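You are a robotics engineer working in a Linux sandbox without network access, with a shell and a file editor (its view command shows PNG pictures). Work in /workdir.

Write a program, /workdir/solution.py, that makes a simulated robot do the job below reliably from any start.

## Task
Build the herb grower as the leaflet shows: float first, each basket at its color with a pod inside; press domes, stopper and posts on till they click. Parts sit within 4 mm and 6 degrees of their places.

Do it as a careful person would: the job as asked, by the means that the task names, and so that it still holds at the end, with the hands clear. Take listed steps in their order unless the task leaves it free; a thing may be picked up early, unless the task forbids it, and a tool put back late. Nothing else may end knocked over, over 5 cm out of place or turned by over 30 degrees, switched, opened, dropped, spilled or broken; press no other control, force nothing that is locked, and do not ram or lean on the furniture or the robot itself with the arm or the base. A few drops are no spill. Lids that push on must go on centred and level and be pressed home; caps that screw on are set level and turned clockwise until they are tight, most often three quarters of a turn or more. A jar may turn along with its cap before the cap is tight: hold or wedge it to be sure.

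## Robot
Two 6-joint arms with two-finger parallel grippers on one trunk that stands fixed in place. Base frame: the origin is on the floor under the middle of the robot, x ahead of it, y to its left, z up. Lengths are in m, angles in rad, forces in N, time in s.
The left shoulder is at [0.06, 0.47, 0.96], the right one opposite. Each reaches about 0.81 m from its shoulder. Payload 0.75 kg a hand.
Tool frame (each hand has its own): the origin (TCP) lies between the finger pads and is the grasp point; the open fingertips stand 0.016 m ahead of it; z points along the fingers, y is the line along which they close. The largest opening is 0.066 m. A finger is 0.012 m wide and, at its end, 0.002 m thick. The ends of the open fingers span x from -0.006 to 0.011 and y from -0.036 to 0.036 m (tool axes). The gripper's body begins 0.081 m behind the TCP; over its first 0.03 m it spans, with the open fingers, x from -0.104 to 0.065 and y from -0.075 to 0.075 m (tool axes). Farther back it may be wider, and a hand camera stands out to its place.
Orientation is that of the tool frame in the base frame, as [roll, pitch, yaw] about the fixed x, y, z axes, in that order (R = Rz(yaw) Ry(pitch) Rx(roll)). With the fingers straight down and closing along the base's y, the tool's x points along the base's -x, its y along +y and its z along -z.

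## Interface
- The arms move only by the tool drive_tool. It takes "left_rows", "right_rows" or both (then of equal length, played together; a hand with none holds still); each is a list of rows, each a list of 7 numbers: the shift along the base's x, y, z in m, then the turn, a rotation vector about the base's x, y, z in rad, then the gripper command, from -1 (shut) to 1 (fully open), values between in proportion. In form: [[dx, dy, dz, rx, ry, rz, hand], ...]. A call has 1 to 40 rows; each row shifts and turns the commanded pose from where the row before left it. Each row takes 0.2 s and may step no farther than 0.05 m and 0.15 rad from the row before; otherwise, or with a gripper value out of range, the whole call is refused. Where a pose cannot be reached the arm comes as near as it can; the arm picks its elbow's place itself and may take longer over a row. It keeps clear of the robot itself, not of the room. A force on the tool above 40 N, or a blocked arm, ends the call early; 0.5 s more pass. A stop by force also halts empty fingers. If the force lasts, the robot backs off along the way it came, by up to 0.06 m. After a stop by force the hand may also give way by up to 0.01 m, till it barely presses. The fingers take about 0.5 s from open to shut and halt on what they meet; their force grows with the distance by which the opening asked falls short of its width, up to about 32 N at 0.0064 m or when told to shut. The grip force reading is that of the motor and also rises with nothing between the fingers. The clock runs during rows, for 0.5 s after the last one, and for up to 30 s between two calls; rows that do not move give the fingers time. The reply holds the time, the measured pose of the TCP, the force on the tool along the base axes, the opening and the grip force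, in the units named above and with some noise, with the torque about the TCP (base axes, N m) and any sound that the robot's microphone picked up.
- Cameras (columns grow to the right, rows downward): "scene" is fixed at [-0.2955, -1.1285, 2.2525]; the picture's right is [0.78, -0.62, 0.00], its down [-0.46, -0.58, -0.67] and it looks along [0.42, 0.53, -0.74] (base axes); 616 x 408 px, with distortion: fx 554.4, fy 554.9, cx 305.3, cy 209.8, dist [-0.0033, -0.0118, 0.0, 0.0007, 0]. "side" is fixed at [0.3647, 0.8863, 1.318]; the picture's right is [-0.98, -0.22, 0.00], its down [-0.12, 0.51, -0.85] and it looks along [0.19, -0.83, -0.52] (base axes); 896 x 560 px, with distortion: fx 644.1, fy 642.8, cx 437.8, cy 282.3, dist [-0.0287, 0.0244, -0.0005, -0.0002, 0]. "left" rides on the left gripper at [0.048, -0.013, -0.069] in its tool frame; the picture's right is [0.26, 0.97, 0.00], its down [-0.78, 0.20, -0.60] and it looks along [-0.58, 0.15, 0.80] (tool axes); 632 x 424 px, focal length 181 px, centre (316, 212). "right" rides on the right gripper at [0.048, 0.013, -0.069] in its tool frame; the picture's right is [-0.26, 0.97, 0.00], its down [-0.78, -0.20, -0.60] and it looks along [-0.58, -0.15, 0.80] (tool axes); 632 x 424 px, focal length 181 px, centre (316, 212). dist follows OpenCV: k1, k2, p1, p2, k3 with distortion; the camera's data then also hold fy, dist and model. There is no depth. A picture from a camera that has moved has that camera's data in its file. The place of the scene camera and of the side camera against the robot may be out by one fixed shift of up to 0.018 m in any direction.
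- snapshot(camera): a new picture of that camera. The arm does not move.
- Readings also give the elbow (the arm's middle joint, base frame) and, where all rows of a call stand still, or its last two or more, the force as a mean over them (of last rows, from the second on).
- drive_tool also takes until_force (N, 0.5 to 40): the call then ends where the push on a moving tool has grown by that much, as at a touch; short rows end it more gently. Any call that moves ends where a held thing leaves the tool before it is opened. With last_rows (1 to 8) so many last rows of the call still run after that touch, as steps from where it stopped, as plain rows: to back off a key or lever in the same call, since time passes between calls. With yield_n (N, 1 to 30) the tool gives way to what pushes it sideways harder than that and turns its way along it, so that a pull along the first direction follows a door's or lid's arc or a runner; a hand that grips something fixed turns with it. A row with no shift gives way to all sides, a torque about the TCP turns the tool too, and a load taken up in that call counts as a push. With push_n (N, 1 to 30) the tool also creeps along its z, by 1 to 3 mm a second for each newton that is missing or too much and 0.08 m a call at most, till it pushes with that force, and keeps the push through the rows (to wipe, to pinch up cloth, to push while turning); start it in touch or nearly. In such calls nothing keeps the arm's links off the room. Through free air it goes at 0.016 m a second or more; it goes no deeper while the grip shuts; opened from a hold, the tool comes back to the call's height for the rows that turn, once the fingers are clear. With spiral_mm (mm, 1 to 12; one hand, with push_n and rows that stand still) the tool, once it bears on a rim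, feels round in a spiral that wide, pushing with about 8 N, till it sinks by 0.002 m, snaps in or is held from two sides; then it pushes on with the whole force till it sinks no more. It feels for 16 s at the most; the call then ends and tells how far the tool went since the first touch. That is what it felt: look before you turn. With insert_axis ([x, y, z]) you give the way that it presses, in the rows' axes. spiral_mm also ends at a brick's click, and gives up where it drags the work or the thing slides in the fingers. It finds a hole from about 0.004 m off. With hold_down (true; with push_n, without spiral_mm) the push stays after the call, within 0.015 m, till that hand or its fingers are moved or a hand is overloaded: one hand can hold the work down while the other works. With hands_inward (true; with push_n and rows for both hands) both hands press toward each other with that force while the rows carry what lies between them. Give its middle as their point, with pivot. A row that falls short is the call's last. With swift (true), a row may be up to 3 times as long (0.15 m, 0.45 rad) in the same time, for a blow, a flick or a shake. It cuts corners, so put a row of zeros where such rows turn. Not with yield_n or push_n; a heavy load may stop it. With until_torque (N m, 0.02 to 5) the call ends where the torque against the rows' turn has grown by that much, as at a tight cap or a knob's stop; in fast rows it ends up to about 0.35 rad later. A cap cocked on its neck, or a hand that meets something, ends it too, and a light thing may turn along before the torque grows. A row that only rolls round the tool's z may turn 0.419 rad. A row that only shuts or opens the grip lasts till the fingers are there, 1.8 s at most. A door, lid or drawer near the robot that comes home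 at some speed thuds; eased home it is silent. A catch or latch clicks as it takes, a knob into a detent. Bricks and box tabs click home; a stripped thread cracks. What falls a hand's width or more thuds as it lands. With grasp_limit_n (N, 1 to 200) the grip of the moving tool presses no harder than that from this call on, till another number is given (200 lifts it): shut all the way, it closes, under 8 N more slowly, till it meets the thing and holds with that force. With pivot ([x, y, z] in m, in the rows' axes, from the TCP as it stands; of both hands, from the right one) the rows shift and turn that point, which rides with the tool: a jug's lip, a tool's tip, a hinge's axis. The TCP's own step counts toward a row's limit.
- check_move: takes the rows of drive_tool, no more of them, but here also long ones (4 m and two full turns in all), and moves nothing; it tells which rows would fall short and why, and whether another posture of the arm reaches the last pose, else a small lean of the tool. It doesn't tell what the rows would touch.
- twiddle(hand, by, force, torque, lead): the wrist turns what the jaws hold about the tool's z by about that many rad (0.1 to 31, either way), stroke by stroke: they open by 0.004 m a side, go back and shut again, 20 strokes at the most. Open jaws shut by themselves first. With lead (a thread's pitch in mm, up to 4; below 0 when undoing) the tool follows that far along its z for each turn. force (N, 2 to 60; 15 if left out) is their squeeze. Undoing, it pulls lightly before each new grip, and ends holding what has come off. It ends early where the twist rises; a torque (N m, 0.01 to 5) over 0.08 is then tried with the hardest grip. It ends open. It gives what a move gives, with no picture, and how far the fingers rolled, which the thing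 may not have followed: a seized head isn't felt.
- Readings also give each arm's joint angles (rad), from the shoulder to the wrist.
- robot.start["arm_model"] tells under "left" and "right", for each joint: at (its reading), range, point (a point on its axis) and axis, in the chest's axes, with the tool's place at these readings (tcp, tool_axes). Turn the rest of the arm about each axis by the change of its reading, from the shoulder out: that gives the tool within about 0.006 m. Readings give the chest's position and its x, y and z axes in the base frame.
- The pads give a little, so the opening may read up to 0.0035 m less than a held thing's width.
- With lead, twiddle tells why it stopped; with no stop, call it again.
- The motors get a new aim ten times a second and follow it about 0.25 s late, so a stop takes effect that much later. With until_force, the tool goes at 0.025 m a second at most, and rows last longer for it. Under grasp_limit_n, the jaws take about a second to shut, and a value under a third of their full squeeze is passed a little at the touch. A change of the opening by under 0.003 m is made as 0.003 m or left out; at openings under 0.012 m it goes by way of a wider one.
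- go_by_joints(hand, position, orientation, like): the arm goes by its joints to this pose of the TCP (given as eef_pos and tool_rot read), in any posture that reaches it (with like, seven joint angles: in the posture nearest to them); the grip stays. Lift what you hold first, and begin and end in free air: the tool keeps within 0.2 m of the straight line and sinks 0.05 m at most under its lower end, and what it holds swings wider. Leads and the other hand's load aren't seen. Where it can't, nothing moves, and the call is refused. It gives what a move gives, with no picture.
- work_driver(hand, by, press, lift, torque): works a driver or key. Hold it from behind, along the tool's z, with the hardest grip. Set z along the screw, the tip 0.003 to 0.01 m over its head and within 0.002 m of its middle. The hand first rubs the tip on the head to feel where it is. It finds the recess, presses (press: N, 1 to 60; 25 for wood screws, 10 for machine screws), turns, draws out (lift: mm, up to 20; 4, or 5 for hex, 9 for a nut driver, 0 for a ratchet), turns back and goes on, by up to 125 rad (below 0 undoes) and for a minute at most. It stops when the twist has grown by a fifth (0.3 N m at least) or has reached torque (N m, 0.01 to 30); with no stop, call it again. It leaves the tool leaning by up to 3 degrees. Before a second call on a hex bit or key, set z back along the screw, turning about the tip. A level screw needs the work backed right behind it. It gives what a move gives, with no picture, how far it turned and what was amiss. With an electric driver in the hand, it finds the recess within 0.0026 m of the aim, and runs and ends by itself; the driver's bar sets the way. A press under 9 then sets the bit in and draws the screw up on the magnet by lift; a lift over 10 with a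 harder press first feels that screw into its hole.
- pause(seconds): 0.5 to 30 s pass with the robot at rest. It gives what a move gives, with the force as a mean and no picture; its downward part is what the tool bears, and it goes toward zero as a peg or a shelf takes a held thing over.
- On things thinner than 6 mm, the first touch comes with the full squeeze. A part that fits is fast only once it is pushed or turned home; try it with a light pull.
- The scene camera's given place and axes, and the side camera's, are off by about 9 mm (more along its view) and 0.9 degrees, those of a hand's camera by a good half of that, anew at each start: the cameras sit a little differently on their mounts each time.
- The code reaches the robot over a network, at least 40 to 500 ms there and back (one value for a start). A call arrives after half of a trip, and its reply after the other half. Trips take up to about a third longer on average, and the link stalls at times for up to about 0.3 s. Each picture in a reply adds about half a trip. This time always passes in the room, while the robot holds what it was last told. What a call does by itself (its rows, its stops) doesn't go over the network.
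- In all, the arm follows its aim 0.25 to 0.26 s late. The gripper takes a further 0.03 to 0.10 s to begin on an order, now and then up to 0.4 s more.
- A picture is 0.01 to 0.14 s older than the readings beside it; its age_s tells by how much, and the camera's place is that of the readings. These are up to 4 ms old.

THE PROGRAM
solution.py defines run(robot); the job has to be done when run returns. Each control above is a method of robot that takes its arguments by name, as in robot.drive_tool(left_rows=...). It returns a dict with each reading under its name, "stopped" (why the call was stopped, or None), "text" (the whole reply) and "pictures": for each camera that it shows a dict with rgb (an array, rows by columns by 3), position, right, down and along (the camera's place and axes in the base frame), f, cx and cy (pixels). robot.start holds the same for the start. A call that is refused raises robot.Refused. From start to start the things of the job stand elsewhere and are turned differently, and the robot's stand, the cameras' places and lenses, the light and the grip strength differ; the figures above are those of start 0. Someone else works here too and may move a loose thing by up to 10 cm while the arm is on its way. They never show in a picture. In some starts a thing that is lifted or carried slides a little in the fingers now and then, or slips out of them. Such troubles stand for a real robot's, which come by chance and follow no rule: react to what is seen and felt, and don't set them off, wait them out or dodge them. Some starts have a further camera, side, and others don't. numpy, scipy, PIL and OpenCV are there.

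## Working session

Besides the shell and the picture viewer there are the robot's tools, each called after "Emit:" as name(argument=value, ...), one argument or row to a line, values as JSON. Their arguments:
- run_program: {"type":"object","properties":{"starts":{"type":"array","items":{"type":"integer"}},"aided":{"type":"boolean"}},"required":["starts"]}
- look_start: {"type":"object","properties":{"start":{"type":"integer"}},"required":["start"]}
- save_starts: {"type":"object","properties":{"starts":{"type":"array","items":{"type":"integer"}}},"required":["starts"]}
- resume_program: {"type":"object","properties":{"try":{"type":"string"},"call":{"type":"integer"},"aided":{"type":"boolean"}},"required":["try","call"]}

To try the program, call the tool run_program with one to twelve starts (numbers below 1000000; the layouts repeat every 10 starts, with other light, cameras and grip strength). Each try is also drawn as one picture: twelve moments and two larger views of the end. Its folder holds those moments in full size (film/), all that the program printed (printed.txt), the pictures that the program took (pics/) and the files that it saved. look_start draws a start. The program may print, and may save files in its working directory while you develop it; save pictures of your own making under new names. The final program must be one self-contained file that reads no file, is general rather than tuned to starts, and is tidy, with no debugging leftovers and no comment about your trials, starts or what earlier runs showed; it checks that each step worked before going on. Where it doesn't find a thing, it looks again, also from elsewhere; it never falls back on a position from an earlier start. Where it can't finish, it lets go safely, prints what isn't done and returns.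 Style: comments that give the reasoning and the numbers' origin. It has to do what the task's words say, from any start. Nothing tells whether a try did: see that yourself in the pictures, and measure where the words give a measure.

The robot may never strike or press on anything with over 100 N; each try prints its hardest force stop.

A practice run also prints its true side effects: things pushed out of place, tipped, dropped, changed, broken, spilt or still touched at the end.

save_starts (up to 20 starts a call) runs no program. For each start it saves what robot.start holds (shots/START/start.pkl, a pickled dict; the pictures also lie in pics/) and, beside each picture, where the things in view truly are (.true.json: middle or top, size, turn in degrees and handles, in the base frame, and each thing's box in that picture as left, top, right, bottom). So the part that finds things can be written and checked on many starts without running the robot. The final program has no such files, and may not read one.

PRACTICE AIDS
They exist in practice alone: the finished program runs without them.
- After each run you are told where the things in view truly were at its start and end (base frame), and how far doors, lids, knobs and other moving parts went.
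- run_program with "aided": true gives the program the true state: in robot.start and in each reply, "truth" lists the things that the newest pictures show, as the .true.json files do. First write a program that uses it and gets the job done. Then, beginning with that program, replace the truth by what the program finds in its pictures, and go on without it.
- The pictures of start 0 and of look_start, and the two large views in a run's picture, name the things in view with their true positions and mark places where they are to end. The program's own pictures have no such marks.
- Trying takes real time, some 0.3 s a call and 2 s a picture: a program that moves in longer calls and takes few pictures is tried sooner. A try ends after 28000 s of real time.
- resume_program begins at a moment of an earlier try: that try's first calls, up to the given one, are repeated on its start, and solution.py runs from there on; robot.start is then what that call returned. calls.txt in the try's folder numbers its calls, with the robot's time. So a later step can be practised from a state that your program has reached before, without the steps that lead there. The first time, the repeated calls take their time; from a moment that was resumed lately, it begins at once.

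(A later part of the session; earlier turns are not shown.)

```bash
cd /workdir && cat src/g_plan.py
```

```text
# ---------------------------------------------------------------- planning

LIFT = 0.055                # a straight lift that frees any part from its rack, cup or socket
CARRY = 0.8                 # the cost of one more pick and place; a tilt of 40 degrees costs 1
SEAT_COUNTS = 2.5           # a tilt weighs more at the seat, where a millimetre matters


def strain(arm, T, lift=LIFT):
    """How awkward tool poses are for the arm, the lift from them included; infinite out of reach.
    With the elbow bent by less than 1 rad, the hand's height begins to scatter from call to call."""
    near = norm(T[..., :3, 3] - HAND * T[..., :3, 2] - arm.shoulder) < norm(UPPER_ARM) + FOREARM
    slack, elbow, q = np.zeros(near.shape), np.zeros(near.shape), arm.ik(T[near])
    slack[near], elbow[near] = np.minimum(arm.slack(q), arm.slack(arm.ik(shifted(T[near], lift * UP)))), q[:, 2]
    tilt = np.arccos(np.clip(-T[..., 2, 2], -1, 1))
    return np.where(slack > 0, (tilt / (40 * DEG)) ** 2 + 4 * np.maximum(0.15 - slack, 0) + 0.7 * np.maximum(1 - elbow, 0), np.inf)


def tool_poses(shape, poses, grasps):
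    """The tool's pose for each pose of a thing, each grasp, and each turn that leaves the thing the same."""
    turns = pose(R=turn(2, HEADINGS if shape.round else [0.0]))
    return np.asarray(poses)[:, None, None] @ (turns @ np.array([grasp.pose for grasp in grasps])[:, None])


class Move:
    """A pick or a placing: the arm, its grasp, the tool's pose, and the cost of the whole route."""

    def __init__(self, arm, grasp, tool, cost, last):
        self.arm, self.grasp, self.tool, self.cost, self.last = arm, grasp, tool, cost, last


class Planner:
    """Neither arm reaches everything, and a grasp that suits a lying part does not suit its seat. So a
    part may be set down on the way and taken anew, also by the other arm."""

    def __init__(self, room, arms):
        self.room, self.arms, self.chance = room, arms, np.random.default_rng(0)

    @property
    def trays(self):
        return [thing for thing in self.room.things if thing.shape in (SMALL_TRAY, LARGE_TRAY)]

    def on_table(self, points, margin):
        """The table is sure to be under the trays and between them."""
        sides = ConvexHull(np.vstack([carry(tray.pose, tray.shape.skin)[:, :2] for tray in self.trays])).equations
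        return (points[..., :2] @ sides[:, :2].T + sides[:, 2]).max(-1) < -margin

    def rests(self, thing):
        """Free, level places for a thing, standing and, unless it stands already, lying."""
        shape, room = thing.shape, self.room
        spots = grid((0.25, -0.6), (0.75, 0.6), room.table, 0.016).reshape(-1, 3)
        spots = spots[self.on_table(spots, 0.005)]
        ways = [] if shape is POST else [(0, 0, 1)]             # a post would topple off its pin
        if lean_of(thing.pose) > 30 * DEG or shape is POST:
            ways += [(lean, yaw, 9) for lean, _ in shape.rests[1:2] if lean < 2 for yaw in HEADINGS[::3]]
        if not shape.round:
            ways = [(0, yaw, 9) for yaw in HEADINGS[::2]]
        poses = []
        for lean, yaw, every in ways:
            skin = carry(shape.resting(0 * UP, lean, yaw), shape.skin[::len(shape.skin) // 40 + 1])
            foot = spots[::every, None] + (skin + 8 * MM * unit(skin * [1, 1, 0])) * [1, 1, 0]
            on_tray = np.any([tray.distance(foot + 4 * MM * UP) < 0 for tray in self.trays], axis=0)
            level = spots[::every] + 8 * MM * UP * on_tray[:, :1]
            raised = level[:, None] + np.maximum(skin, [-1, -1, 12 * MM])
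            free = (on_tray.all(1) | ~on_tray.any(1)) & (room.distance(raised, [thing]).min(1) > 10 * MM)
            poses += [shape.resting(spot, lean, yaw) for spot in level[free]]
        return poses

    def crowding(self, arm, T, opening, thing):
        """How near the open hand comes to other things at tool poses and on its way down to them.
        The fingertips are meant to end close above the support, so they need room only higher up."""
        heights, wanted = np.array([2, 6, 20, LIFT / MM]) * MM, np.array([1, 8, 12, 12]) * MM
        clearance = self.room.clearance(arm, arm.ik(shifted(T[:, None], heights[:, None] * UP)), opening, [thing])
        return np.where(clearance.min(1) > -2.5 * MM, 1.5 * np.maximum(1 - clearance / wanted, 0).max(1), np.inf)

    def next_move(self, thing, goal):
        """The first move of the cheapest route to the goal: the pick, or if the thing is in a hand, the placing."""
        holder = next((arm for arm in self.arms if arm.held is thing), None)
        grasps = thing.shape.grasps + ([Grasp(inverse(holder.hold), 0, holder.took.grasp.opening)] if holder else [])
        poses = [thing.pose, goal] + self.rests(thing)
        tools = tool_poses(thing.shape, poses, grasps)
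        # Costs by place, arm, grasp and turn.
        costs = np.stack([strain(arm, tools) for arm in self.arms], 1) + np.array([grasp.cost for grasp in grasps])[:, None]
        costs[1] *= SEAT_COUNTS
        costs[0] += 0.4 * np.array([not thing.seen_by(arm) for arm in self.arms])[:, None, None]
        costs[np.isnan(costs)] = np.inf
        checked = np.zeros(costs.shape[:3], bool)
        if holder:
            own = self.arms.index(holder), -1
            placing = costs[(slice(None), *own)].copy()
            if np.isinf(placing[1]).all():      # it has shifted in the fingers, and half the lift will have to do
                placing[1] = SEAT_COUNTS * strain(holder, tools[1, -1], LIFT / 2)
            costs[0], costs[:, :, -1], checked[0] = np.inf, np.inf, True
            costs[(slice(None), *own)], costs[(0, *own)] = placing, 0
            costs[(1, *own)] += np.inf if thing.askew else 0
        # Telling what the hand would touch is slow, so it is done only along the best route so far.
        while True:
            route, total = cheapest(costs.min(-1) + 0.15 * ~checked)
            if not route:
                raise Trouble(f"no arm can take the {thing.name} to its place")
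            todo = [step for step in route if not checked[step]]
            if not todo:
                n, a, k = step = route[1 if holder else 0]
                return Move(self.arms[a], grasps[k], tools[n, k, costs[step].argmin()], total, route[1][0] == 1)
            for n, a, k in todo:
                some = np.isfinite(costs[n, a, k])
                costs[n, a, k, some] += self.crowding(self.arms[a], tools[n, k, some], grasps[k].opening, thing)
                checked[n, a, k] = True

    def improvise(self, thing, arm):
        """A pick for a round thing that no usual grasp gets at, by a random search that narrows down on
        the best. The fingers may stand askew to its axis, since they square it as they close."""
        outward = np.arctan2(*(thing.middle - arm.shoulder)[1::-1]) / DEG
        # A height on the axis, where that lies in the tool frame, heading, tilt, roll, and the opening.
        # The axis stays midway between the fingers, or the first to touch would roll the thing out of reach.
        low = np.array([5, -1, -1.5, 9, outward - 45, 0, -100, 20])
        high = np.array([thing.shape.height / MM - 4, 6, 1.5, 16, outward + 45, 65, 100, 66])
        x = self.chance.uniform(low, high, (20000, 8))
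        for narrowing in 0.08 * 0.85 ** np.arange(14):
            x[:, 7] = np.round(x[:, 7] / 3) * 3
            R = tool_axes(x[:, 4] * DEG, x[:, 5] * DEG) @ turn(2, x[:, 6] * DEG)
            T = pose(carry(thing.pose, x[:, :1] * MM * UP) - (R @ x[:, 1:4, None])[..., 0] * MM, R)
            skew, awkward = np.abs(R[:, :, 1] @ thing.pose[:3, 2]), strain(arm, T)
            room = np.full(len(x), -np.inf)
            for opening in np.unique(x[:, 7]):
                some = np.isfinite(awkward) & (skew < 0.45) & (x[:, 7] == opening)
                if some.any():
                    room[some] = np.min([self.room.clearance(arm, arm.ik(shifted(T[some], height * UP)), opening * MM)
                                         for height in (0.5 * MM, 20 * MM)], axis=0) / MM
            best = np.argsort(awkward + 3 * skew + 0.5 * x[:, 3] - np.minimum(room, 3.5))[:60]
            T, room, opening = T[best[0]], room[best[0]], x[best[0], 7] * MM
            x = np.vstack([x[best], np.repeat(x[best], 25, 0) + self.chance.normal(size=(1500, 8)) * (high - low) * narrowing])
            x = np.clip(x, low, high)
        say('improvise', thing.name, x[0].round(0), round(room, 1))  #dev
        return Move(arm, Grasp(inverse(thing.pose) @ T, None, opening), T, 10, False) if room > -2 else None

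    def pick(self, thing, goal):
        try:
            return self.next_move(thing, goal)
        except Trouble:
            if not thing.shape.round:
                raise
        for arm in sorted(self.arms, key=lambda arm: norm(arm.shoulder - thing.middle)):
            move = self.improvise(thing, arm)
            if move:
                return move
        raise Trouble(f"no hand can get at the {thing.name}")

    def rolling(self, basket, arm):
        """A lying basket's pose once it has rolled 60 degrees round its cone's tip toward an arm, and the
        poses of the float that pushes it near its foot: 5 mm above the table, and at first 8 mm away."""
        tip, along = place(basket.pose, CONE_TIP * MM * UP), unit(basket.pose[:3, 2] * [1, 1, 0])
        side = np.sign(np.cross(along, arm.shoulder - tip)[2])
        turns = pose(tip, turn(2, side * np.linspace(0, 68, 18) * DEG)) @ pose(-tip)
        beside = place(basket.pose, 15 * MM * UP) - side * 34 * MM * np.cross(UP, along)
        return turns[-3] @ basket.pose, pose(place(turns, [*beside[:2], self.room.table + 5 * MM]))

    def pushing(self, thing):
        """The handiest way to press on a thing."""
        pushes = thing.shape.pushes
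        tools = tool_poses(thing.shape, [thing.pose], pushes)[0]
        costs = np.array([strain(arm, tools) + 1.5 * norm(arm.tcp - thing.middle) for arm in self.arms])
        for arm, own in zip(self.arms, costs):
            some = np.isfinite(own)
            if some.any():
                own[some] += (self.crowding(arm, tools[some], pushes[0].opening, thing)
                              + 0.03 * np.abs(arm.ik(tools[some]) - arm.q).max(-1))
        a, k, n = np.unravel_index(costs.argmin(), costs.shape)
        if np.isinf(costs[a, k, n]):
            raise Trouble(f"no hand can press on the {thing.name}")
        return Move(self.arms[a], pushes[k], tools[k, n], costs[a, k, n], True)

    def better_place(self, trough, loads):
        """Where to drag the trough so that the long parts, which stay in one hand, reach it with little
        tilt (the small ones lie between these). Loads are such parts, each with its seat's pose in the
        trough's frame. None if the trough stands well."""
        steps = np.array([(x, y, 0, 0, 0, yaw) for yaw in np.arange(-60, 61, 15) * DEG
                          for x, y, _ in grid((-0.16, -0.16), (0.161, 0.161), 0, 0.02).reshape(-1, 3)])
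        effort = 15 * norm(steps[:, :3]) + 1.5 * np.abs(steps[:, 5])
        steps, effort = steps[np.argsort(effort)], np.sort(effort)
        # It needs room all along its way; overhanging the trays' line by 5 cm it still stands safely.
        foot = trough.shape.skin[trough.shape.skin[:, 2] < 5 * MM][::2]
        keep = self.on_table(carry(nudged(trough.pose, steps), foot[::4]), -0.05).all(1)
        for share in (1, 0.75, 0.5, 0.25):
            way = carry(nudged(trough.pose, share * steps[keep]), foot)
            keep[keep] = self.room.distance(way, self.room.work, table=False).min(1) > 0.012 * share
        keep[0] = True
        places, worst = nudged(trough.pose, steps[keep]), 0
        for thing, seat in loads:
            grasps = [grasp for grasp in thing.shape.grasps if grasp.pose[2, 2] < -0.45]
            tools = tool_poses(thing.shape, [thing.pose, *places @ seat], grasps)
            costs = [strain(arm, tools).min(-1) + [grasp.cost for grasp in grasps] for arm in self.arms]
            worst = np.maximum(worst, np.min([(cost[0] + SEAT_COUNTS * cost[1:]).min(-1) for cost in costs], axis=0))
        best = np.argmin(worst + effort[keep])
        say('pull? worst', worst[0], worst[best], steps[keep][best] * [1000, 1000, 0, 0, 0, 1 / DEG])  #dev
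        return places[best] if worst[0] > 3 and best > 0 else None

    def wall_pinch(self, trough, goal):
        """Where to take the trough to drag it to a goal. Pulled at r and moving by v it turns by
        (r x v) / k^2, where k is about 85 mm, the mean reach of its foot; that should be the turn wanted."""
        tools = tool_poses(TROUGH, [trough.pose, goal], TROUGH.grasps)[:, :, 0]
        step, k = gap(trough.pose, goal), 0.085
        astray = np.cross(tools[0, :, :3, 3] - trough.middle, step[:3])[:, 2] - k ** 2 * step[5]
        costs = np.array([strain(arm, tools).sum(0) for arm in self.arms]) + 30 * np.abs(astray) / np.hypot(norm(step[:3]), k * step[5])
        for arm, own in zip(self.arms, costs):
            own[np.abs(np.diff(arm.ik(tools), axis=0)).max((0, 2)) > 2] = np.inf        # the wrist would have to unwind
            some = np.isfinite(own)
            if some.any():
                own[some] += self.crowding(arm, tools[0, some], TROUGH.grasps[0].opening, trough)
        a, g = np.unravel_index(costs.argmin(), costs.shape)
        if np.isinf(costs[a, g]):
            raise Trouble("no hand reaches the trough")
        say('pinch', self.arms[a].name, costs[a, g], astray[g] / k ** 2 / DEG, TROUGH.grasps[g].pose[:3, 3] * 1000)  #dev
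        return Move(self.arms[a], TROUGH.grasps[g], tools[0, g], costs[a, g], False)


def cheapest(costs):
    """The cheapest route from place 0 to place 1 with up to five picks, as the
    (place, arm, grasp) of each pick and placing, and its cost."""
    flat = costs.reshape(len(costs), -1)
    left = np.where(np.arange(len(flat)) == 1, 0, np.inf)
    for _ in range(5):
        left[0] = np.inf
        after = flat + left[:, None]
        before = flat + after.min(0) + CARRY
        left = np.minimum(left, before.min(1))
    route, n = [], 0
    while np.isfinite(left[0]) and left[n] > 0:
        hold = before[n].argmin()
        route += [(m, *np.unravel_index(hold, costs.shape[1:])) for m in (n, after[:, hold].argmin())]
        n = route[-1][0]
    return route, left[0]
```

```bash
cd /workdir && cat src/h_eyes.py
```

```text
# ---------------------------------------------------------------- looking

# Tool poses that show the whole work place, 6 cm above the tallest part, and that turn the hand
# enough to calibrate the arm: x, y (m), heading and tilt (degrees).
SURVEY = {"left": [(.50, .45, 0, 10), (.53, .47, -60, 5), (.57, .48, -110, 15), (.48, .37, -160, -15), (.56, .37, 65, 15),
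                   (.51, .40, -20, 30), (.52, .29, -80, 25), (.45, .18, -35, 25), (.44, .13, 35, 10), (.50, .25, -130, 10)],
          "right": [(.49, -.31, 0, 10), (.55, -.33, 75, 15), (.52, -.25, 130, 5), (.45, -.30, 170, -20), (.55, -.35, 20, 35),
                    (.51, -.28, -50, 10), (.49, -.19, 40, 25), (.42, -.12, -15, 15), (.47, -.13, 105, 15), (.42, -.08, 55, 40)]}
SURVEY_HEIGHT = {"left": 1.0, "right": 0.98}
WORK_PLACE = (0.3, -0.6), (0.88, 0.76)
FOUND = 0.28                # a thing that is there scores about 0.5, a bare place at most 0.15
PADS = (TIP - 5 * UP) * MM  # where the fingertips bear on a thing, in the tool frame


def usual(thing):
    """The least share of its edges that a thing usually shows in a close picture. A dome's are faint,
    and a post mirrors its surroundings."""
    return 0.5 if thing.shape in (DOME, POST) else 0.62


def levelled(thing):
    """The thing's pose without a lean that is too slight to be real."""
    if lean_of(thing.pose) > min(6 * DEG, 6 * MM / (thing.shape.height if thing.shape.round else thing.shape.radius)):
        return thing.pose
    R = turn(2, heading_of(thing.pose))
    return pose(thing.middle - R @ thing.shape.middle, R)


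class Eyes:
    """Keeps the room's picture of the things true."""

    def __init__(self, room, arms):
        self.room, self.arms, self.surveys = room, arms, 0

    def park(self, arm):
        home = pose([0.28, 0.56 * arm.side, 1.08], tool_axes(0.3 * arm.side, 0))
        if norm(arm.tcp - home[:3, 3]) > 0.05:
            self.room.travel(arm, home)

    def use(self, arm):
        """Only one arm is over the table at a time."""
        for other in self.arms:
            if other is not arm:
                self.park(other)

    def survey(self):
        """Pictures of the whole work place; each survey looks from other sides than the one before."""
        views, swivel = [], (0, 25, -25)[self.surveys % 3]
        self.surveys += 1
        for arm in self.arms:
            self.use(arm)
            for x, y, heading, tilt in SURVEY[arm.name]:
                T = pose([x, y, SURVEY_HEIGHT[arm.name]], tool_axes((heading + swivel) * DEG, tilt * DEG))
                if arm.slack(arm.ik(T)) > 0 and self.room.clearance(arm, arm.ik(T), arm.opening, loaded=True) > 0.02:
                    self.room.travel(arm, T)
                    views.append(arm.look())
        return views

    def locate(self, alike, poses, views):
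        """Gives things of one kind the best of these poses, once fitted. Returns those that got none."""
        missing = list(alike)
        others = [thing for thing in self.room.things if thing not in alike]
        for score, edges, paint, trial in second_thoughts(alike[0], ranked(alike[0], poses, views, others), views, others):
            taken = any(norm(trial.middle - thing.middle) < 0.02 for thing in alike if thing not in missing)
            clear = trial.shape.round or alike[0].pose is None or edges > usual(trial) - 0.04
            if missing and score > FOUND and clear and not taken:
                thing = missing.pop(0)
                say('locate', thing.name, edges, paint, 'lean', lean_of(trial.pose) / DEG, trial.middle * 1000, '' if thing.pose is None else (trial.middle - thing.middle) * 1000)  #dev
                self.put(thing, levelled(trial))
            elif missing and not taken: say('  weak', trial.name, edges, paint, trial.middle * 1000)  #dev
        return missing

    def put(self, thing, T):
        """The trough, and once it is on the deck, stand for all that is mounted."""
        if thing in self.room.work and thing is self.anchor:
            self.room.move_work(thing.pose, T)
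        thing.pose = T
        if thing not in self.room.things:
            self.room.things.append(thing)

    @property
    def anchor(self):
        return next((thing for thing in self.room.work if thing.shape is DECK), self.room.work[0])

    def candidates(self, thing, views, low, high, places):
        """Poses that a thing's paint suggests: on the table or a tray, or on the deck once that is on."""
        room = self.room
        poses = guesses(thing, views, room.table, low, high, places)
        if not thing.shape.round and thing.pose is not None:
            # Left at its seat, a long part may ride 16 mm high on the posts' pins or the float's stem.
            level = thing.middle[2] - thing.shape.middle[2] - thing.shape.rests[0][1]
            for raised in (0, 8 * MM, 16 * MM) if level > room.table + 0.02 else ():
                poses += guesses(thing, views, level + raised, low, high, 1)
            # A close look may not show which end is which, but no push turns a thing right round.
            return [T @ pose(R=turn(2, np.pi * (T[:3, 0] @ thing.pose[:3, 0] < 0))) for T in poses]
        if thing.shape.clear and room.work:
            thing = Thing(thing.name, thing.shape, thing.paints + ["grey"])
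            poses += guesses(thing, views, room.table, low, high, places)
        if room.work and self.anchor.shape is DECK and thing.shape.round:
            def over_deck(T):
                return (np.abs(place(inverse(self.anchor.pose) @ T, thing.shape.middle)[:2]) < DECK.box[1, :2]).all()

            poses = [T for T in poses if not over_deck(T)]
            if (np.abs(self.anchor.middle[:2] - np.add(low, high) / 2) < np.subtract(high, low) / 2 + 0.13).all():
                poses += filter(over_deck, guesses(thing, views, room.table + (RIM + 3) * MM, low, high, places))
        return poses

    def find_post(self, post, views, low, high):
        """Whether a post is in an area. One that stands has its foot in a socket or an ear and leans
        in their play, by up to 8 degrees; in an ear it stands 3 mm high till it has clicked."""
        others = [other for other in self.room.things if other is not post]
        stands = [seat for seat in self.room.stands if (low < seat.pose[:2, 3]).all() and (seat.pose[:2, 3] < high).all()
                  and not any(other.shape is POST and seat.holds(other) for other in others)]
        for tray in {seat.bases[0] for seat in stands if not seat.clicks}:
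            self.confirm(tray, views, 2.5, 1.5)
        standing = [nudged(seat.pose, np.array([0, 0, 3 * MM * (seat.clicks and not post.clicked), x, y, 0])) for seat in stands
                    for x, y in itertools.product(np.arange(-7.5, 8, 1.5) * DEG, repeat=2) if np.hypot(x, y) < 8 * DEG]
        for lying in (False, True):
            results = [(0, 0, post)]
            for trial in map(post.at, lying_posts(views, self.room, post, low, high) if lying else standing):
                loose = spread(trial, 4, 3, 2, 2) if lying else spread(trial, 1.5, 1.5, 1, 1)
                results.append((*fit_post(trial, showing(trial, views)[:5], loose, others), trial))
            score, edges, trial = max(results, key=lambda result: result[0])
            say('find post', lying, score, edges, trial.pose[:3, 3] * 1000, trial.pose[:3, 2] / DEG)  #dev
            # Where there is no post, these stay under 1.3 and 0.5, or one of them does.
            if score > 1.33 and edges > 0.57:
                post.pose = black_end_up(trial, views) if lying else trial.pose
                return True
        return False

    def search(self, thing, views, reach):
        """Whether pictures show a thing within a reach of where it was, or with no reach anywhere."""
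        spot = thing.middle[:2]
        area = (spot - reach - thing.shape.radius, spot + reach + thing.shape.radius) if reach else WORK_PLACE
        if thing.shape is POST:
            return self.find_post(thing, views, *area)
        return not self.locate([thing], [thing.pose] + self.candidates(thing, views, *area, 2), views)

    def looks(self, arm, thing, distance, count):
        self.use(arm)
        views = []
        for _ in range(count):
            views.append(self.room.look_at(arm, thing, distance + 0.5 * thing.shape.radius, views))
        return views

    def inspect(self, thing, arm):
        """Finds out from two sides how a thing lies. If it has gone, it is looked for in the 10 cm
        around, then everywhere."""
        thing.views, work = [], self.room.work
        if thing.shape is TROUGH:
            self.put(thing, shifted(thing.pose, (self.room.table - thing.pose[2, 3]) * UP))
        for reach, distance, count in ((0.02, 0.17, 2), (0.13, 0.27, 3), (None, 0, 0)):
            views = self.looks(arm, thing, distance, count) if reach else self.survey()
            if count == 2 and thing is not self.anchor and self.anchor.distance(thing.middle[None], 1)[0] < 0.04:
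                self.follow_work(views)
            found = self.search(thing, views, reach)
            for view in views: note('inspect', view, [thing], self.room)  #dev
            if not found:
                continue
            if count != 2:
                views = self.looks(arm, thing, 0.17, 2)
                if thing.shape is POST:
                    self.search(thing, views, 0.02)
                else:
                    self.confirm(thing, views, 3, 3, 3 * (lean_of(thing.pose) > 0))
            thing.views = views
            for other in self.room.things:
                if other is not thing and other.shape.round and other.shape is not POST and other not in work + [arm.held]:
                    if norm(other.middle - thing.middle) < 0.12:
                        self.confirm(other, views, 2.5, 2)
            return
        raise Trouble(f"the {thing.name} is nowhere to be seen")

    def measure(self, thing, arm):
        """Makes the pose of a part in its seat exact. If it is not there, it is left without views,
        to be searched for."""
        views = self.looks(arm, thing, 0.17, 2)
        self.follow_work(views)
        if thing.shape is POST:
            there = self.search(thing, views, 0.02)
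        else:
            there = (self.confirm(thing, views, 1.5, 2.5, 1.5) or 0) > usual(thing)
        thing.views = views if there or thing.clicked else []
        for view in views: note('measure', view, [thing], self.room)  #dev

    def confirm(self, thing, views, shift, height, lean=None):
        """How well a thing shows where it was, as the share of its edges: 0 if it is not there, None if
        the pictures show too little of that place. If it is there, its pose is made exact. Shift, height
        (mm) and lean (degrees) say how far off it may be; unless told otherwise, a level thing stays level."""
        trial, views = thing.at(thing.pose), showing(thing, views)
        others = [other for other in self.room.things if other is not thing]
        if sum(len(view.edges(thing, others)[0]) for view in views) < (20 if thing.shape.round else 35):
            say('confirm', thing.name, 'hidden')  #dev
            return None
        lean = 2 * (lean_of(thing.pose) > 1 * DEG) if lean is None else lean
        edges = fit(trial, views, spread(trial, shift, height, lean, 2 if thing.shape.round else 1), others)
        paint = likeness(trial, views, others) if thing.shape.round and not thing.shape.clear else 1
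        say('confirm', thing.name, edges, paint, (trial.middle - thing.middle) * 1000, gap(thing.pose, trial.pose)[3:] / DEG)  #dev
        if edges < usual(thing) - 0.12 or paint < 0.15:
            return 0
        self.put(thing, trial.pose)
        return edges

    def follow_work(self, views):
        """Keeps track of the trough and all that is on it. Past a long part so little of it shows
        that the fit could slide along the line of sight, so its height is then taken as known."""
        hidden = views[0].arm.held and not views[0].arm.held.shape.round
        if self.confirm(self.anchor, views, *((1.2, 0.3) if hidden else (2.5, 1.5))) == 0:
            self.anchor.views = []
            note('work gone', views[-1], [self.anchor], self.room)  #dev
            raise Trouble("the trough is not where it was")

    def in_hand(self, arm, view):
        """Measures how the held thing sits, and returns the share of its edges that fit. The pads fix
        it across; along them it may have slid or swung. One picture tells little of its distance or of
        a short thing's swing, so the way it was taken counts till it has clearly changed."""
        thing, R, pads = arm.held, view.tool[:3, :3], place(view.tool, PADS)
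        others, results = [other for other in self.room.things if other is not thing], []
        down = -UP - R[:, 1] * (R[:, 1] @ -UP)
        step = min(10 * MM / thing.shape.radius, 11 * DEG)
        swings = [k * step for k in sorted(range(-6, 7), key=abs) if abs(k) * step < 40 * DEG]
        slips = [(slide, turn(1, swing)) for slide in (0, 5 * MM, 10 * MM) for swing in swings]
        if thing.shape is DECK:                 # the pads have only its 8 mm edge, so it also tips endwise
            slips = [(0, turn(1, swing) @ turn(0, tip)) for swing in swings[:7] for tip in swings[:5]]
        loose = 1 if arm.took.grasp.width else 2.5
        swing = 2 * loose * min(1, thing.shape.radius / 0.05) ** 3
        for slide, slip in slips:
            trial = thing.at(shifted(view.tool @ pose(PADS, slip) @ pose(-PADS) @ arm.first_hold, slide * down))
            S = np.zeros((6, 7))
            S[:3, :3] = loose * R * [1 * MM, 0.5 * MM, 1 * MM]
            S[3:, 3:6] = R * np.array([loose, 3.5 if results else swing, loose]) * DEG
            S[:3, 3:6], S[:3, 6] = np.cross(S[3:, 3:6].T, trial.pose[:3, 3] - pads).T, down * (2.5 if results else 1) * MM
            edges, paint = fit(trial, [view], S, others, shake=0.15 * MM), likeness(trial, [view], others)
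            # By chance a wrong pose finds up to 0.15 more of its edges than a fair one; a real slip shows far more.
            score = edges + 0.2 * paint * (not thing.shape.clear) - (0.18 if thing.shape.round else 0.06) * bool(results)
            results.append((score, edges, paint, trial))
            if len(results) == 1 and edges > 0.82:
                break
        _, edges, paint, trial = best = max(results, key=lambda result: result[0])
        hold = inverse(view.tool) @ trial.pose
        say('in hand', thing.name, [r[3] for r in results].index(trial), edges, paint, 'first', results[0][1], results[0][2], (place(hold @ inverse(arm.first_hold), PADS) - PADS) * 1000, gap(arm.first_hold, hold)[3:] / DEG, 'w', arm.opening * 1000)  #dev
        if edges > (0.4 if best is results[0] else 0.6):
            arm.hold, thing.pose = hold, arm.tool @ hold
            if best is not results[0]:
                arm.first_hold = hold
        return edges

    def post_in_hand(self, arm, views):
        """Likewise for a post, which swings easily and looks much the same a little farther off. So
        it is always fitted afresh from all the ways it may have slipped since it was taken."""
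        views, down, results = [view.from_tool() for view in views], -arm.first_hold[:3, 2], []
        for slide, swing in itertools.product(range(-4, 21, 4), range(-15, 16, 3)):
            trial = arm.held.at(shifted(pose(PADS, turn(1, swing * DEG)) @ pose(-PADS) @ arm.first_hold, slide * MM * down))
            S = np.c_[np.diag([1 * MM, 0.5 * MM, 1 * MM, 1 * DEG, 2 * DEG, 1 * DEG]), np.r_[2.5 * MM * down, 0, 0, 0]]
            S[:3, 3:6] = np.cross(S[3:, 3:6].T, trial.pose[:3, 3] - PADS).T
            score, edges = fit_post(trial, views, S, shake=0.15 * MM)
            slid = (place(trial.pose @ inverse(arm.first_hold), PADS) - PADS) @ down / MM
            swung = gap(arm.first_hold, trial.pose)[4] / DEG
            results.append((score - 0.02 * min(abs(swung), 6) - 0.03 * np.clip(abs(slid) - 2, 0, 6), edges, trial.pose))
        score, edges, hold = max(results, key=lambda result: result[0])
        say('in hand post', len(views), score, edges, (place(hold @ inverse(arm.first_hold), PADS) - PADS) @ down / MM, gap(arm.first_hold, hold)[3:] / DEG, 'w', arm.opening * 1000)  #dev
        if edges > 0.4:
            arm.hold, arm.held.pose = hold, arm.tool @ hold
        return edges

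    def label_colours(self, deck, views, colours):
        """The colours in the order of the deck's labels."""
        patch = np.array([(x, y, PLATE) for x in range(-20, 21, 4) for y in (-10, -8, 8, 10)])
        points = np.array([carry(deck.pose, (patch + [*label, 0]) * MM) for label in LABELS])
        share = {colour: votes(showing(deck, views)[:6], [colour], points).mean(1) for colour in colours}
        say('labels', {c: np.round(s * 100) for c, s in share.items()})  #dev
        return max(itertools.permutations(colours), key=lambda order: sum(share[c][k] for k, c in enumerate(order)))
```

```bash
cd /workdir && cat src/i_hands.py
```

```text
# ---------------------------------------------------------------- handling

# Where a small part is tried in turn, in mm beside the measured seat: along the camera's line of
# sight, where pictures tell least, and across it. Aim and move together scatter by about 1 mm.
ASIDE = [(0, 0), (0, 0), (1.5, 0), (-1.5, 0), (0, 1.5), (0, -1.5), (0, 0)]
FIRM = np.arange(6, 40, 5)      # N; push fits take 5 to 45, and the robot stops itself at 40


class Seat:
    """Where a part belongs: a point (mm) of the things that bear it. On its way the part first meets them
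    at the height depth; it is in if it stops less than slack above its place. A part that fingers cannot
    follow is let go above its place and slides the rest."""

    def __init__(self, name, bases, point, depth, slack, clicks=False, slides=0):
        self.name, self.bases, self.point = name, bases, np.array(point) * MM
        self.depth, self.slack, self.clicks, self.slides = depth * MM, slack * MM, clicks, slides * MM

    @property
    def pose(self):
        points = [place(base.pose, self.point) for base in self.bases]
        along = points[-1] - points[0] if len(points) > 1 else self.bases[0].pose[:3, 0]
        return pose(np.mean(points, 0), turn(2, np.arctan2(along[1], along[0])))

    @property
    def release(self):
        return shifted(self.pose, self.slides * UP)

    def holds(self, thing):
        """Whether the part, as last measured, is in. A long part that is not rides up with one side."""
        shape = thing.shape
        point = 0 * UP if shape is POST else shape.middle
        off = place(thing.pose, point) - place(self.pose, point)
        if norm(off) < 0.03: say('seated?', thing.name, off * 1000, lean_of(thing.pose) / DEG, thing.pose[2, :2] * np.ptp(shape.box, axis=0)[:2] * 1000)  #dev
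        level = lean_of(thing.pose) < 8 * DEG if shape.round else np.abs(thing.pose[2, :2]) @ np.ptp(shape.box, axis=0)[:2] < self.slack
        highest = self.slack * (0.7 if shape.round and not self.clicks else 1)
        return level and not thing.askew and norm(off[:2]) < 5 * MM and -8 * MM < off[2] < highest


def squared(hold):
    """A round thing's pose in the tool frame after the pads have centred it and turned it square to them."""
    axis = hold[:3, 2]
    pinched = hold[:3, 3] + axis * ((PADS - hold[:3, 3]) @ axis)
    return pose(pinched * [1, 0, 1], spin(np.cross(axis, unit(axis * [1, 0, 1])))) @ pose(-pinched) @ hold


def aim(arm, goal, near):
    """The tool's pose that puts the held thing at a goal; a round thing keeps the turn it has near there."""
    R = (near @ arm.hold)[:3, :3]
    if arm.held.shape.round:
        goal = pose(goal[:3, 3], spin(np.cross(R[:, 2], goal[:3, 2])) @ R)
    return goal @ inverse(arm.hold)


class Hands:
    def __init__(self, room, eyes):
        self.room, self.eyes = room, eyes

    def rise(self, arm, height=LIFT):
        """Straight up, as far as the arm reaches."""
        path = arm.line(shifted(arm.tool, height * UP))
        path = path[np.cumprod(arm.slack(path) > min(0, arm.slack(arm.q)) - 0.04) > 0]
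        return arm.follow(path, pace=0.012, free=False) if len(path) else None

    def take(self, thing, move):
        """Checks from above that the thing is still there, goes down and shuts the fingers on it."""
        arm, grasp = move.arm, move.grasp
        self.eyes.use(arm)
        arm.grip = 2 * grasp.opening / FULL_OPENING - 1
        self.room.travel(arm, shifted(move.tool, LIFT * UP))
        planned, view, thing.views = thing.pose, arm.look(), []
        share = self.eyes.confirm(thing, [view], *((1, 0.8, 0.4) if thing.shape is POST else (2, 0.8) if thing.shape.round else (1, 0.3)))
        note('hover', view, [thing], self.room)  #dev
        if share is not None and share <= max(0, usual(thing) - 0.06 * thing.doubts):
            thing.doubts += 1
            raise Trouble(f"the {thing.name} is not where it was")
        loose = thing.shape.round and 30 * DEG < lean_of(thing.pose) < 150 * DEG or not grasp.width
        move.tool = target = thing.pose @ inverse(planned) @ move.tool
        arm.settle(shifted(target, min(LIFT, (thing.shape.radius + thing.middle[2] + 0.018 - target[2, 3])) * UP))
        stop = arm.follow(arm.line(target), pace=0.01, free=False)
        for within in np.linspace(1.8, 3.5, 9) * MM:
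            # Near the end of its reach the hand may shift by millimetres as it eases, so that comes before the check.
            stop = stop or arm.ease()
            say('down', gap(arm.tool, target) * 1000, 'tilt', np.degrees(np.arccos(-target[2, 2])))  #dev
            if stop or norm(target[:3, 3] - arm.tcp) > 9 * MM:
                break
            if norm(target[:3, 3] - arm.tcp) < within:
                arm.shut(thing.shape.squeeze)
                say('shut', thing.name, arm.opening * 1000, (grasp.width or 0) * 1000, arm.reply[arm.name + '_grip_force'], gap(arm.tool, target) * 1000)  #dev
                # The pads give by up to 3.5 mm.
                wider = arm.opening - (grasp.width or min(arm.opening, 2 * thing.shape.box[1, 0]))
                if arm.opening < 2 * MM or wider < -5 * MM:
                    break
                if wider < 3 * MM and (loose or -1 * MM - within < arm.tcp[2] - target[2, 3] < within + 2.7 * MM):
                    hold = inverse(arm.tool) @ thing.pose
                    return squared(hold) if thing.shape.round else hold
                if loose:                   # it may roll away as the fingers open
                    break
                if wider > 3 * MM:          # the fingertips have caught a flange or shoulder just below
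                    target = shifted(target, 2 * MM * UP)
                arm.set_opening(grasp.opening)
            stop = arm.follow(arm.line(target), pace=0.004, free=False)
        arm.set_opening(grasp.opening)
        self.rise(arm)
        raise Trouble(f"the fingers did not close well on the {thing.name}")

    def pick(self, thing, move):
        """Takes and lifts a thing. A short part that was found tipped, or that sits oddly in the fingers,
        may be askew by more than pictures show."""
        arm, shape, tipped = move.arm, thing.shape, 6 * DEG < lean_of(thing.pose) < 60 * DEG
        arm.hold = arm.first_hold = self.take(thing, move)
        arm.held, arm.took = thing, move
        if shape is DOME and self.eyes.anchor.distance(thing.middle[None], 1)[0] < 0.04:
            # Wedged on its basket it would take that along; a small circle lets the deck knock the basket off.
            self.rise(arm, 16 * MM)
            arm.follow(arm.ik(shifted(arm.tool, 6 * MM * turn(2, HEADINGS)[:, :, 0])), pace=0.004, free=False)
        self.rise(arm)
        _, share = self.look_at_hand(arm)
        if not shape.round:
            arm.first_hold = arm.hold
        elif shape is not POST and not thing.rested:
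            thing.askew |= tipped or arm.opening > (move.grasp.width or 0) + 1 * MM or share < usual(thing) + 0.03
        say('picked', thing.name, 'askew', thing.askew, tipped, (arm.opening - (move.grasp.width or 0)) * 1000, share)  #dev

    def look_at_hand(self, arm, *earlier):
        """A picture of the held thing, and the share of its edges that fit there."""
        if arm.opening < 2 * MM:
            raise Trouble(f"the {arm.held.name} has slipped out")
        view = arm.look()
        share = self.eyes.post_in_hand(arm, [*earlier, view]) if arm.held.shape is POST else self.eyes.in_hand(arm, view)
        note('held', view, [arm.held], self.room)  #dev
        return view, share

    def let_go(self, arm):
        arm.ease()
        thing, arm.held, narrow = arm.held, None, arm.opening + 2 * MM
        wide = min(max(arm.took.grasp.opening, arm.opening + 8 * MM), FULL_OPENING)
        for _ in range(3):
            arm.set_opening(wide)
            if arm.opening > wide - 3 * MM:
                break
            # The fingers are inside a basket's mouth, and spread there they would lift it.
            arm.set_opening(min(narrow, arm.opening - 3 * MM))
            self.rise(arm, 6 * MM)
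        self.rise(arm)
        return thing

    def drag(self, trough, move, goal):
        arm = move.arm
        hold = self.take(trough, move)
        arm.follow(arm.line(goal @ inverse(trough.pose) @ arm.tool), pace=0.006, free=False)
        dragged = arm.tool @ hold
        self.eyes.put(trough, pose([*dragged[:2, 3], trough.pose[2, 3]], turn(2, heading_of(dragged))))
        arm.set_opening(move.grasp.opening)
        self.rise(arm)

    def roll(self, basket, move, rolled, way):
        """Pushes a lying basket along with the part in the hand, slowly enough for it to stop when that does."""
        arm, basket.views = move.arm, []
        self.room.travel(arm, shifted(move.tool, LIFT * UP))
        view = self.look_at_hand(arm)[0]
        note('roll', view, [basket], self.room)  #dev
        if self.eyes.confirm(basket, [view], 2, 0.8) != 0:
            arm.settle(aim(arm, way[0], move.tool), within=1.5 * MM)
            arm.follow(arm.ik(shifted(arm.tool, way[:, :3, 3] - way[0, :3, 3])), pace=0.003, free=False)
            basket.pose = rolled
            self.rise(arm)

    def sink(self, arm, target, heights, short):
        """Lowers the tool to one height over the target after the other, till it stays behind: it has
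        touched then, with about 0.7 N for each millimetre. short tells how high it still is."""
        for height in heights:
            # Near full reach a single move may fall short by chance, so an early touch has to be felt twice.
            for _ in range(2 if height > 0 else 1):
                stop = arm.follow(arm.line(shifted(target, height * UP)), pace=0.004, free=False)
                say('lower', height * 1000, short() * 1000, gap(target, arm.tool) * 1000, arm.reply[arm.name + '_wrist_force'])  #dev
                if stop:
                    return
                if short() < height + (3.5 if height > 0 else 2) * MM:
                    break
            else:
                return

    def set_down(self, arm, tool, hold):
        """Puts the held thing where that tool pose and hold would have it, to be taken anew."""
        goal = tool @ hold
        self.room.travel(arm, shifted(tool, (0.03 if arm.held.shape.round else LIFT) * UP))
        self.look_at_hand(arm)
        target = aim(arm, goal, tool)
        if arm.slack(arm.ik(target)) < -0.03:       # it has swung too far in the fingers to be righted here
            target = tool
        arm.settle(shifted(target, 0.022 * UP), tries=1)
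        self.sink(arm, target, np.array([3, -2.5, -6, -10]) * MM, lambda: arm.tcp[2] - target[2, 3])
        say('set down', gap(target, arm.tool) * 1000, goal[:3, 3] * 1000)  #dev
        thing = self.let_go(arm)
        thing.askew, thing.rested = False, True
        thing.pose = shifted(goal, (thing.pose[:3, 3] - goal[:3, 3]) * [1, 1, 0])
        view = arm.look()
        if self.eyes.confirm(thing, [view], 2.5, 1) and lean_of(goal) < 1 * DEG:
            thing.views = [view]
        note('set down', view, [thing], self.room)  #dev

    def put_back(self, arm):
        hold = inverse(arm.took.grasp.pose)
        for seat in self.room.stands:
            if arm.held.shape is POST and seat.holds(arm.held.at(arm.took.tool @ hold)):
                return self.insert(arm.took, seat)
        self.set_down(arm, arm.took.tool, hold)

    def put_away(self, arm):
        """Frees the hand in any case: if the part cannot go back, it goes down where it is."""
        try:
            self.put_back(arm)
        except Trouble:
            if arm.opening > 2 * MM:
                height = carry(arm.held.pose, arm.held.shape.skin)[:, 2].min() - self.room.table
                target = shifted(arm.tool, -height * UP)
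                self.sink(arm, target, np.arange(height, -0.01, -0.008), lambda: arm.tcp[2] - target[2, 3])
            self.let_go(arm)

    def vantage(self, arm, tool, seat, earlier):
        """A pose near the seat from which the held thing and the fingers hide little of it, and which
        differs from the earlier ones."""
        shifts = np.array([r * turn(2, heading)[:, 0] + (seat.depth + height) * UP for r, height in (
            (0.02, 0.02), (0.04, 0.02), (0.07, 0.03), (0.1, 0.06)) for heading in HEADINGS[::2]] + [(seat.depth + 0.02) * UP])
        T = shifted(tool, shifts)
        score = (100 * np.minimum(self.room.clearance(arm, arm.ik(T), arm.opening, loaded=True) - 0.01, 0)
                 + 100 * np.minimum(arm.slack(arm.ik(T)), 0) - 8 * norm(shifts[:, :2]))
        entry, near = seat.release[:3, 3] + seat.depth * UP, 0.02 if arm.held.shape.round else 0.15
        for k in np.flatnonzero(score > score.max() - 3):
            shown = sum((1 / (1 + (norm(self.room.in_sight(arm, T[k], base) - entry) / near) ** 4)).sum()
                        for base in (seat.bases if arm.held.shape is not LAMP else [self.eyes.anchor]))
            score[k] += np.log(1 + shown) - 0.4 * sum(norm(T[k, :3, 3] - view.tool[:3, 3]) < 0.02 for view in earlier)
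        return T[score.argmax()]

    def backdrop(self, arm, tool):
        """A picture of the held post against the bare deck, or else a tray. Against the table its foot is lost."""
        shifts = np.array([r * turn(2, heading)[:, 0] + height * UP
                           for r in np.arange(0, 0.25, 0.03) for heading in HEADINGS for height in (0.04, 0.07, 0.1)])
        T = shifted(tool, shifts)
        eye = place(T, arm.stated_mount[:3, 3])[:, None]
        rays = carry(T @ arm.hold, [10 * MM * turn(2, a)[:, 0] + h * UP for a in HEADINGS[::3] for h in (0, 0.03)]) - eye
        score = (100 * np.minimum(self.room.clearance(arm, arm.ik(T), arm.opening, loaded=True) - 0.014, 0)
                 + 100 * np.minimum(arm.slack(arm.ik(T)) - 0.02, 0) - 2 * norm(shifts))
        for thing in self.room.things:
            if thing.shape in (DECK, SMALL_TRAY, LARGE_TRAY):
                behind = eye + rays * (thing.pose[2, 3] + PLATE * MM - eye[..., 2:]) / rays[..., 2:]
                bare = (thing.distance(behind - 2 * MM * UP) < 0) & (self.room.distance(behind + 8 * MM * UP) > 6 * MM)
                score += bare.mean(1) * (1 if thing.shape is DECK else 0.6)
        self.room.travel(arm, T[score.argmax()])
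        view = arm.look()
        note('backdrop', view, [arm.held], self.room)  #dev
        return view

    def line_up(self, arm, tool, seat, views):
        """Measures the held thing and its seat in one picture, so that the camera's errors drop out."""
        earlier = [self.backdrop(arm, tool)] if arm.held.shape is POST else []
        self.room.travel(arm, self.vantage(arm, tool, seat, views))
        view, _ = self.look_at_hand(arm, *earlier)
        self.eyes.follow_work([view])
        for base in seat.bases:
            if base is not self.eyes.anchor and arm.held.shape.round and self.eyes.confirm(base, [view], 1.2, 0.5) == 0:
                raise Trouble(f"the {base.name} is not in its place")
        note('line up', view, [arm.held, self.eyes.anchor] + seat.bases, self.room)  #dev
        return view

    def insert(self, move, seat):
        """Lowers the held part into its seat. If it lands on the rim, it is lifted and tried a little aside."""
        arm, tool, views = move.arm, move.tool, []
        thing, clicks = arm.held, arm.clicks
        for aside in ASIDE[:{DECK: 1, LAMP: 2}.get(thing.shape)]:         # a miss loosens the hold on a long part
            views.append(self.line_up(arm, tool, seat, views))
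            tool = aim(arm, seat.release, tool)
            across = unit(tool[:3, 1] * [1, 1, 0])
            target = shifted(tool, (aside[0] * np.cross(across, UP) + aside[1] * across) * MM)
            above = shifted(target, (seat.depth + 6 * MM) * UP)
            self.room.travel(arm, above)
            arm.settle(above, within=0.7 * MM)
            say('above', aside, gap(target, arm.tool) * 1000, 'tilt', np.degrees(np.arccos(-target[2, 2])))  #dev
            if self.lower(arm, target, seat) or arm.clicks > clicks:
                break
            self.rise(arm, max(5 * MM, above[2, 3] + 5 * MM - arm.tcp[2]))
        else:
            # Either the part or its seat is not where it seems, so both are measured anew.
            thing.askew = thing.shape is not POST
            for base in seat.bases + [self.eyes.anchor]:
                base.views = []
            raise Trouble(f"the {thing.name} does not go in")
        if thing.shape is LAMP:
            # The posts have 3 mm of play at their tops, so the bar is drawn over the middle of the deck.
            arm.follow(arm.line(shifted(arm.tool, (self.eyes.anchor.middle - thing.middle) * [1, 1, 0])), pace=0.004, free=False)
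            for post in seat.bases:
                post.pose = pose(post.pose[:3, 3])
        self.let_go(arm)
        thing.pose, thing.clicked, thing.rested = seat.pose, arm.clicks > clicks, False
        if seat.clicks:
            self.room.work.append(thing)
        else:
            self.eyes.measure(thing, arm)

    def lower(self, arm, target, seat):
        """Whether the part went in."""
        shape, goal = arm.held.shape, target @ arm.hold
        # A long part that catches with one end tips, so both ends count.
        ends = np.array([[-1, 0, 0], [1, 0, 0]]) * shape.box[1, 0] * (not shape.round)

        def short():
            return (carry(arm.tool @ arm.hold, ends) - carry(goal, ends))[:, 2].max()

        first = seat.depth - 6 * MM
        heights = np.linspace(first, -3 * MM, int((first + 3 * MM) / ((5 if shape is DOME else 10) * MM)) + 2)
        self.sink(arm, target, [first, 0] if seat.slides else [*heights, -6 * MM], short)
        # A deck that rides on its 6 mm lip hardly shows it; higher up it has met the float's stem, which only gives way.
        for low, high, radius in {DECK: [(-9, 7.5, 4), (2, 7.5, 4)], LAMP: [(seat.slack / MM, 25, 5)] * 4}.get(shape, []):
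            if low < short() / MM < high:
                self.rub(arm, target, radius * MM)
                self.sink(arm, target, [-4 * MM], short)
        if not shape.round and self.look_at_hand(arm)[1] < 0.7 and shape is DECK:
            return False                    # it has twisted in the fingers; otherwise 0.9 of its edges show
        # Through the grip alone a part takes 0.45 of the squeeze; then the fingers just slide.
        if seat.clicks and short() < seat.slack + 2 * MM:
            self.bear(arm, arm.hold[:3, 3], np.linspace(0, 0.45 * shape.squeeze, 4)[1:])
        say('short', short() * 1000, gap(target, arm.tool) * 1000)  #dev
        skidded = seat.clicks and norm(gap(target, arm.tool)[:2]) > 6 * MM
        return short() < seat.slack and not skidded

    def rub(self, arm, target, radius):
        """Slides a long part round in a widening spiral, so that one side after the other drops in. The joints
        are so soft that their commands must also run ahead by the part's friction, 1.2 N under a push of 1.4 N."""
        phase = np.linspace(0, 1, 73)[1:]
        size = np.minimum(0.3 + phase, 6 * (1 - phase)).clip(0, 1)
        way = size[:, None] * turn(2, 6 * np.pi * phase)[:, :, 0]
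        wag = 0.8 * DEG * size * np.sin(10 * np.pi * phase)
        q = arm.ik(nudged(shifted(target, (arm.tcp[2] - target[2, 3] - 2 * MM) * UP), np.c_[radius * way, wag[:, None] * UP]))
        arm.follow(q + arm.give(q, 1.2 * way - 1.4 * UP), pace=0.004, free=False)
        say('rub', gap(target, arm.tool) * 1000)  #dev

    def bear(self, arm, at, forces):
        """Presses harder and harder till it clicks."""
        over, clicks = arm.tool, arm.clicks
        for force in forces:
            stop = arm.press(over, force, at)
            say('press', force, gap(over, arm.tool) * 1000, arm.reply[arm.name + '_wrist_force'], arm.opening * 1000)  #dev
            # Bare fingertips that drift aside are about to skid off.
            drift = arm.tcp - over[:3, 3]
            if stop or arm.clicks > clicks or norm(drift) > 12 * MM or not arm.held and norm(drift[:2]) > 4.5 * MM:
                break
        arm.ease()

    def poke(self, thing, seat, move):
        """Presses with shut fingers on a part that has not clicked. Returns whether it sat well enough for that."""
        arm, planned = move.arm, thing.pose
        self.eyes.use(arm)
        arm.grip = -1.0
        self.room.travel(arm, shifted(move.tool, 0.035 * UP))
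        view = arm.look()
        self.eyes.follow_work([view])
        note('push', view, [thing, self.eyes.anchor], self.room)  #dev
        target = thing.pose @ inverse(planned) @ move.tool
        arm.settle(shifted(target, (seat.depth + 4 * MM) * UP))
        self.sink(arm, target, np.array([3, -3, -6]) * MM, lambda: arm.tcp[2] - target[2, 3])
        # Higher up it is cocked on the rim, and lower down the fingers have missed it.
        high = arm.tcp[2] - target[2, 3]
        sits = -4 * MM < high < 7 * MM
        if sits:
            # One that may be cocked gets only the first two pushes, or it would spring off.
            self.bear(arm, place(inverse(target) @ thing.pose, thing.shape.height * UP), FIRM if high < 3.5 * MM else FIRM[:2])
        # Unless it has clicked, it is set anew if it stays high, as a wedged one does by 5 mm, or after two presses.
        thing.askew = not sits or arm.tcp[2] - target[2, 3] > 2.5 * MM or thing.presses == 1
        say('pushed', thing.name, gap(target, arm.tool) * 1000)  #dev
        self.rise(arm, 0.035)
        return sits

    def drive_in(self, post, seat, move):
        """Takes a post that has not clicked by its top pin, sets it upright and presses on its shoulder."""
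        arm = move.arm
        arm.hold = arm.first_hold = self.take(post, move)
        arm.held, arm.took = post, move
        upright = aim(arm, seat.pose, arm.tool)
        arm.follow(arm.line(shifted(upright, (arm.tcp[2] - upright[2, 3]) * UP)), pace=0.004, free=False)
        self.bear(arm, PADS, FIRM)
        say('pushed', post.name, gap(upright, arm.tool) * 1000)  #dev
        self.let_go(arm)
        post.pose = seat.pose
        return True
```

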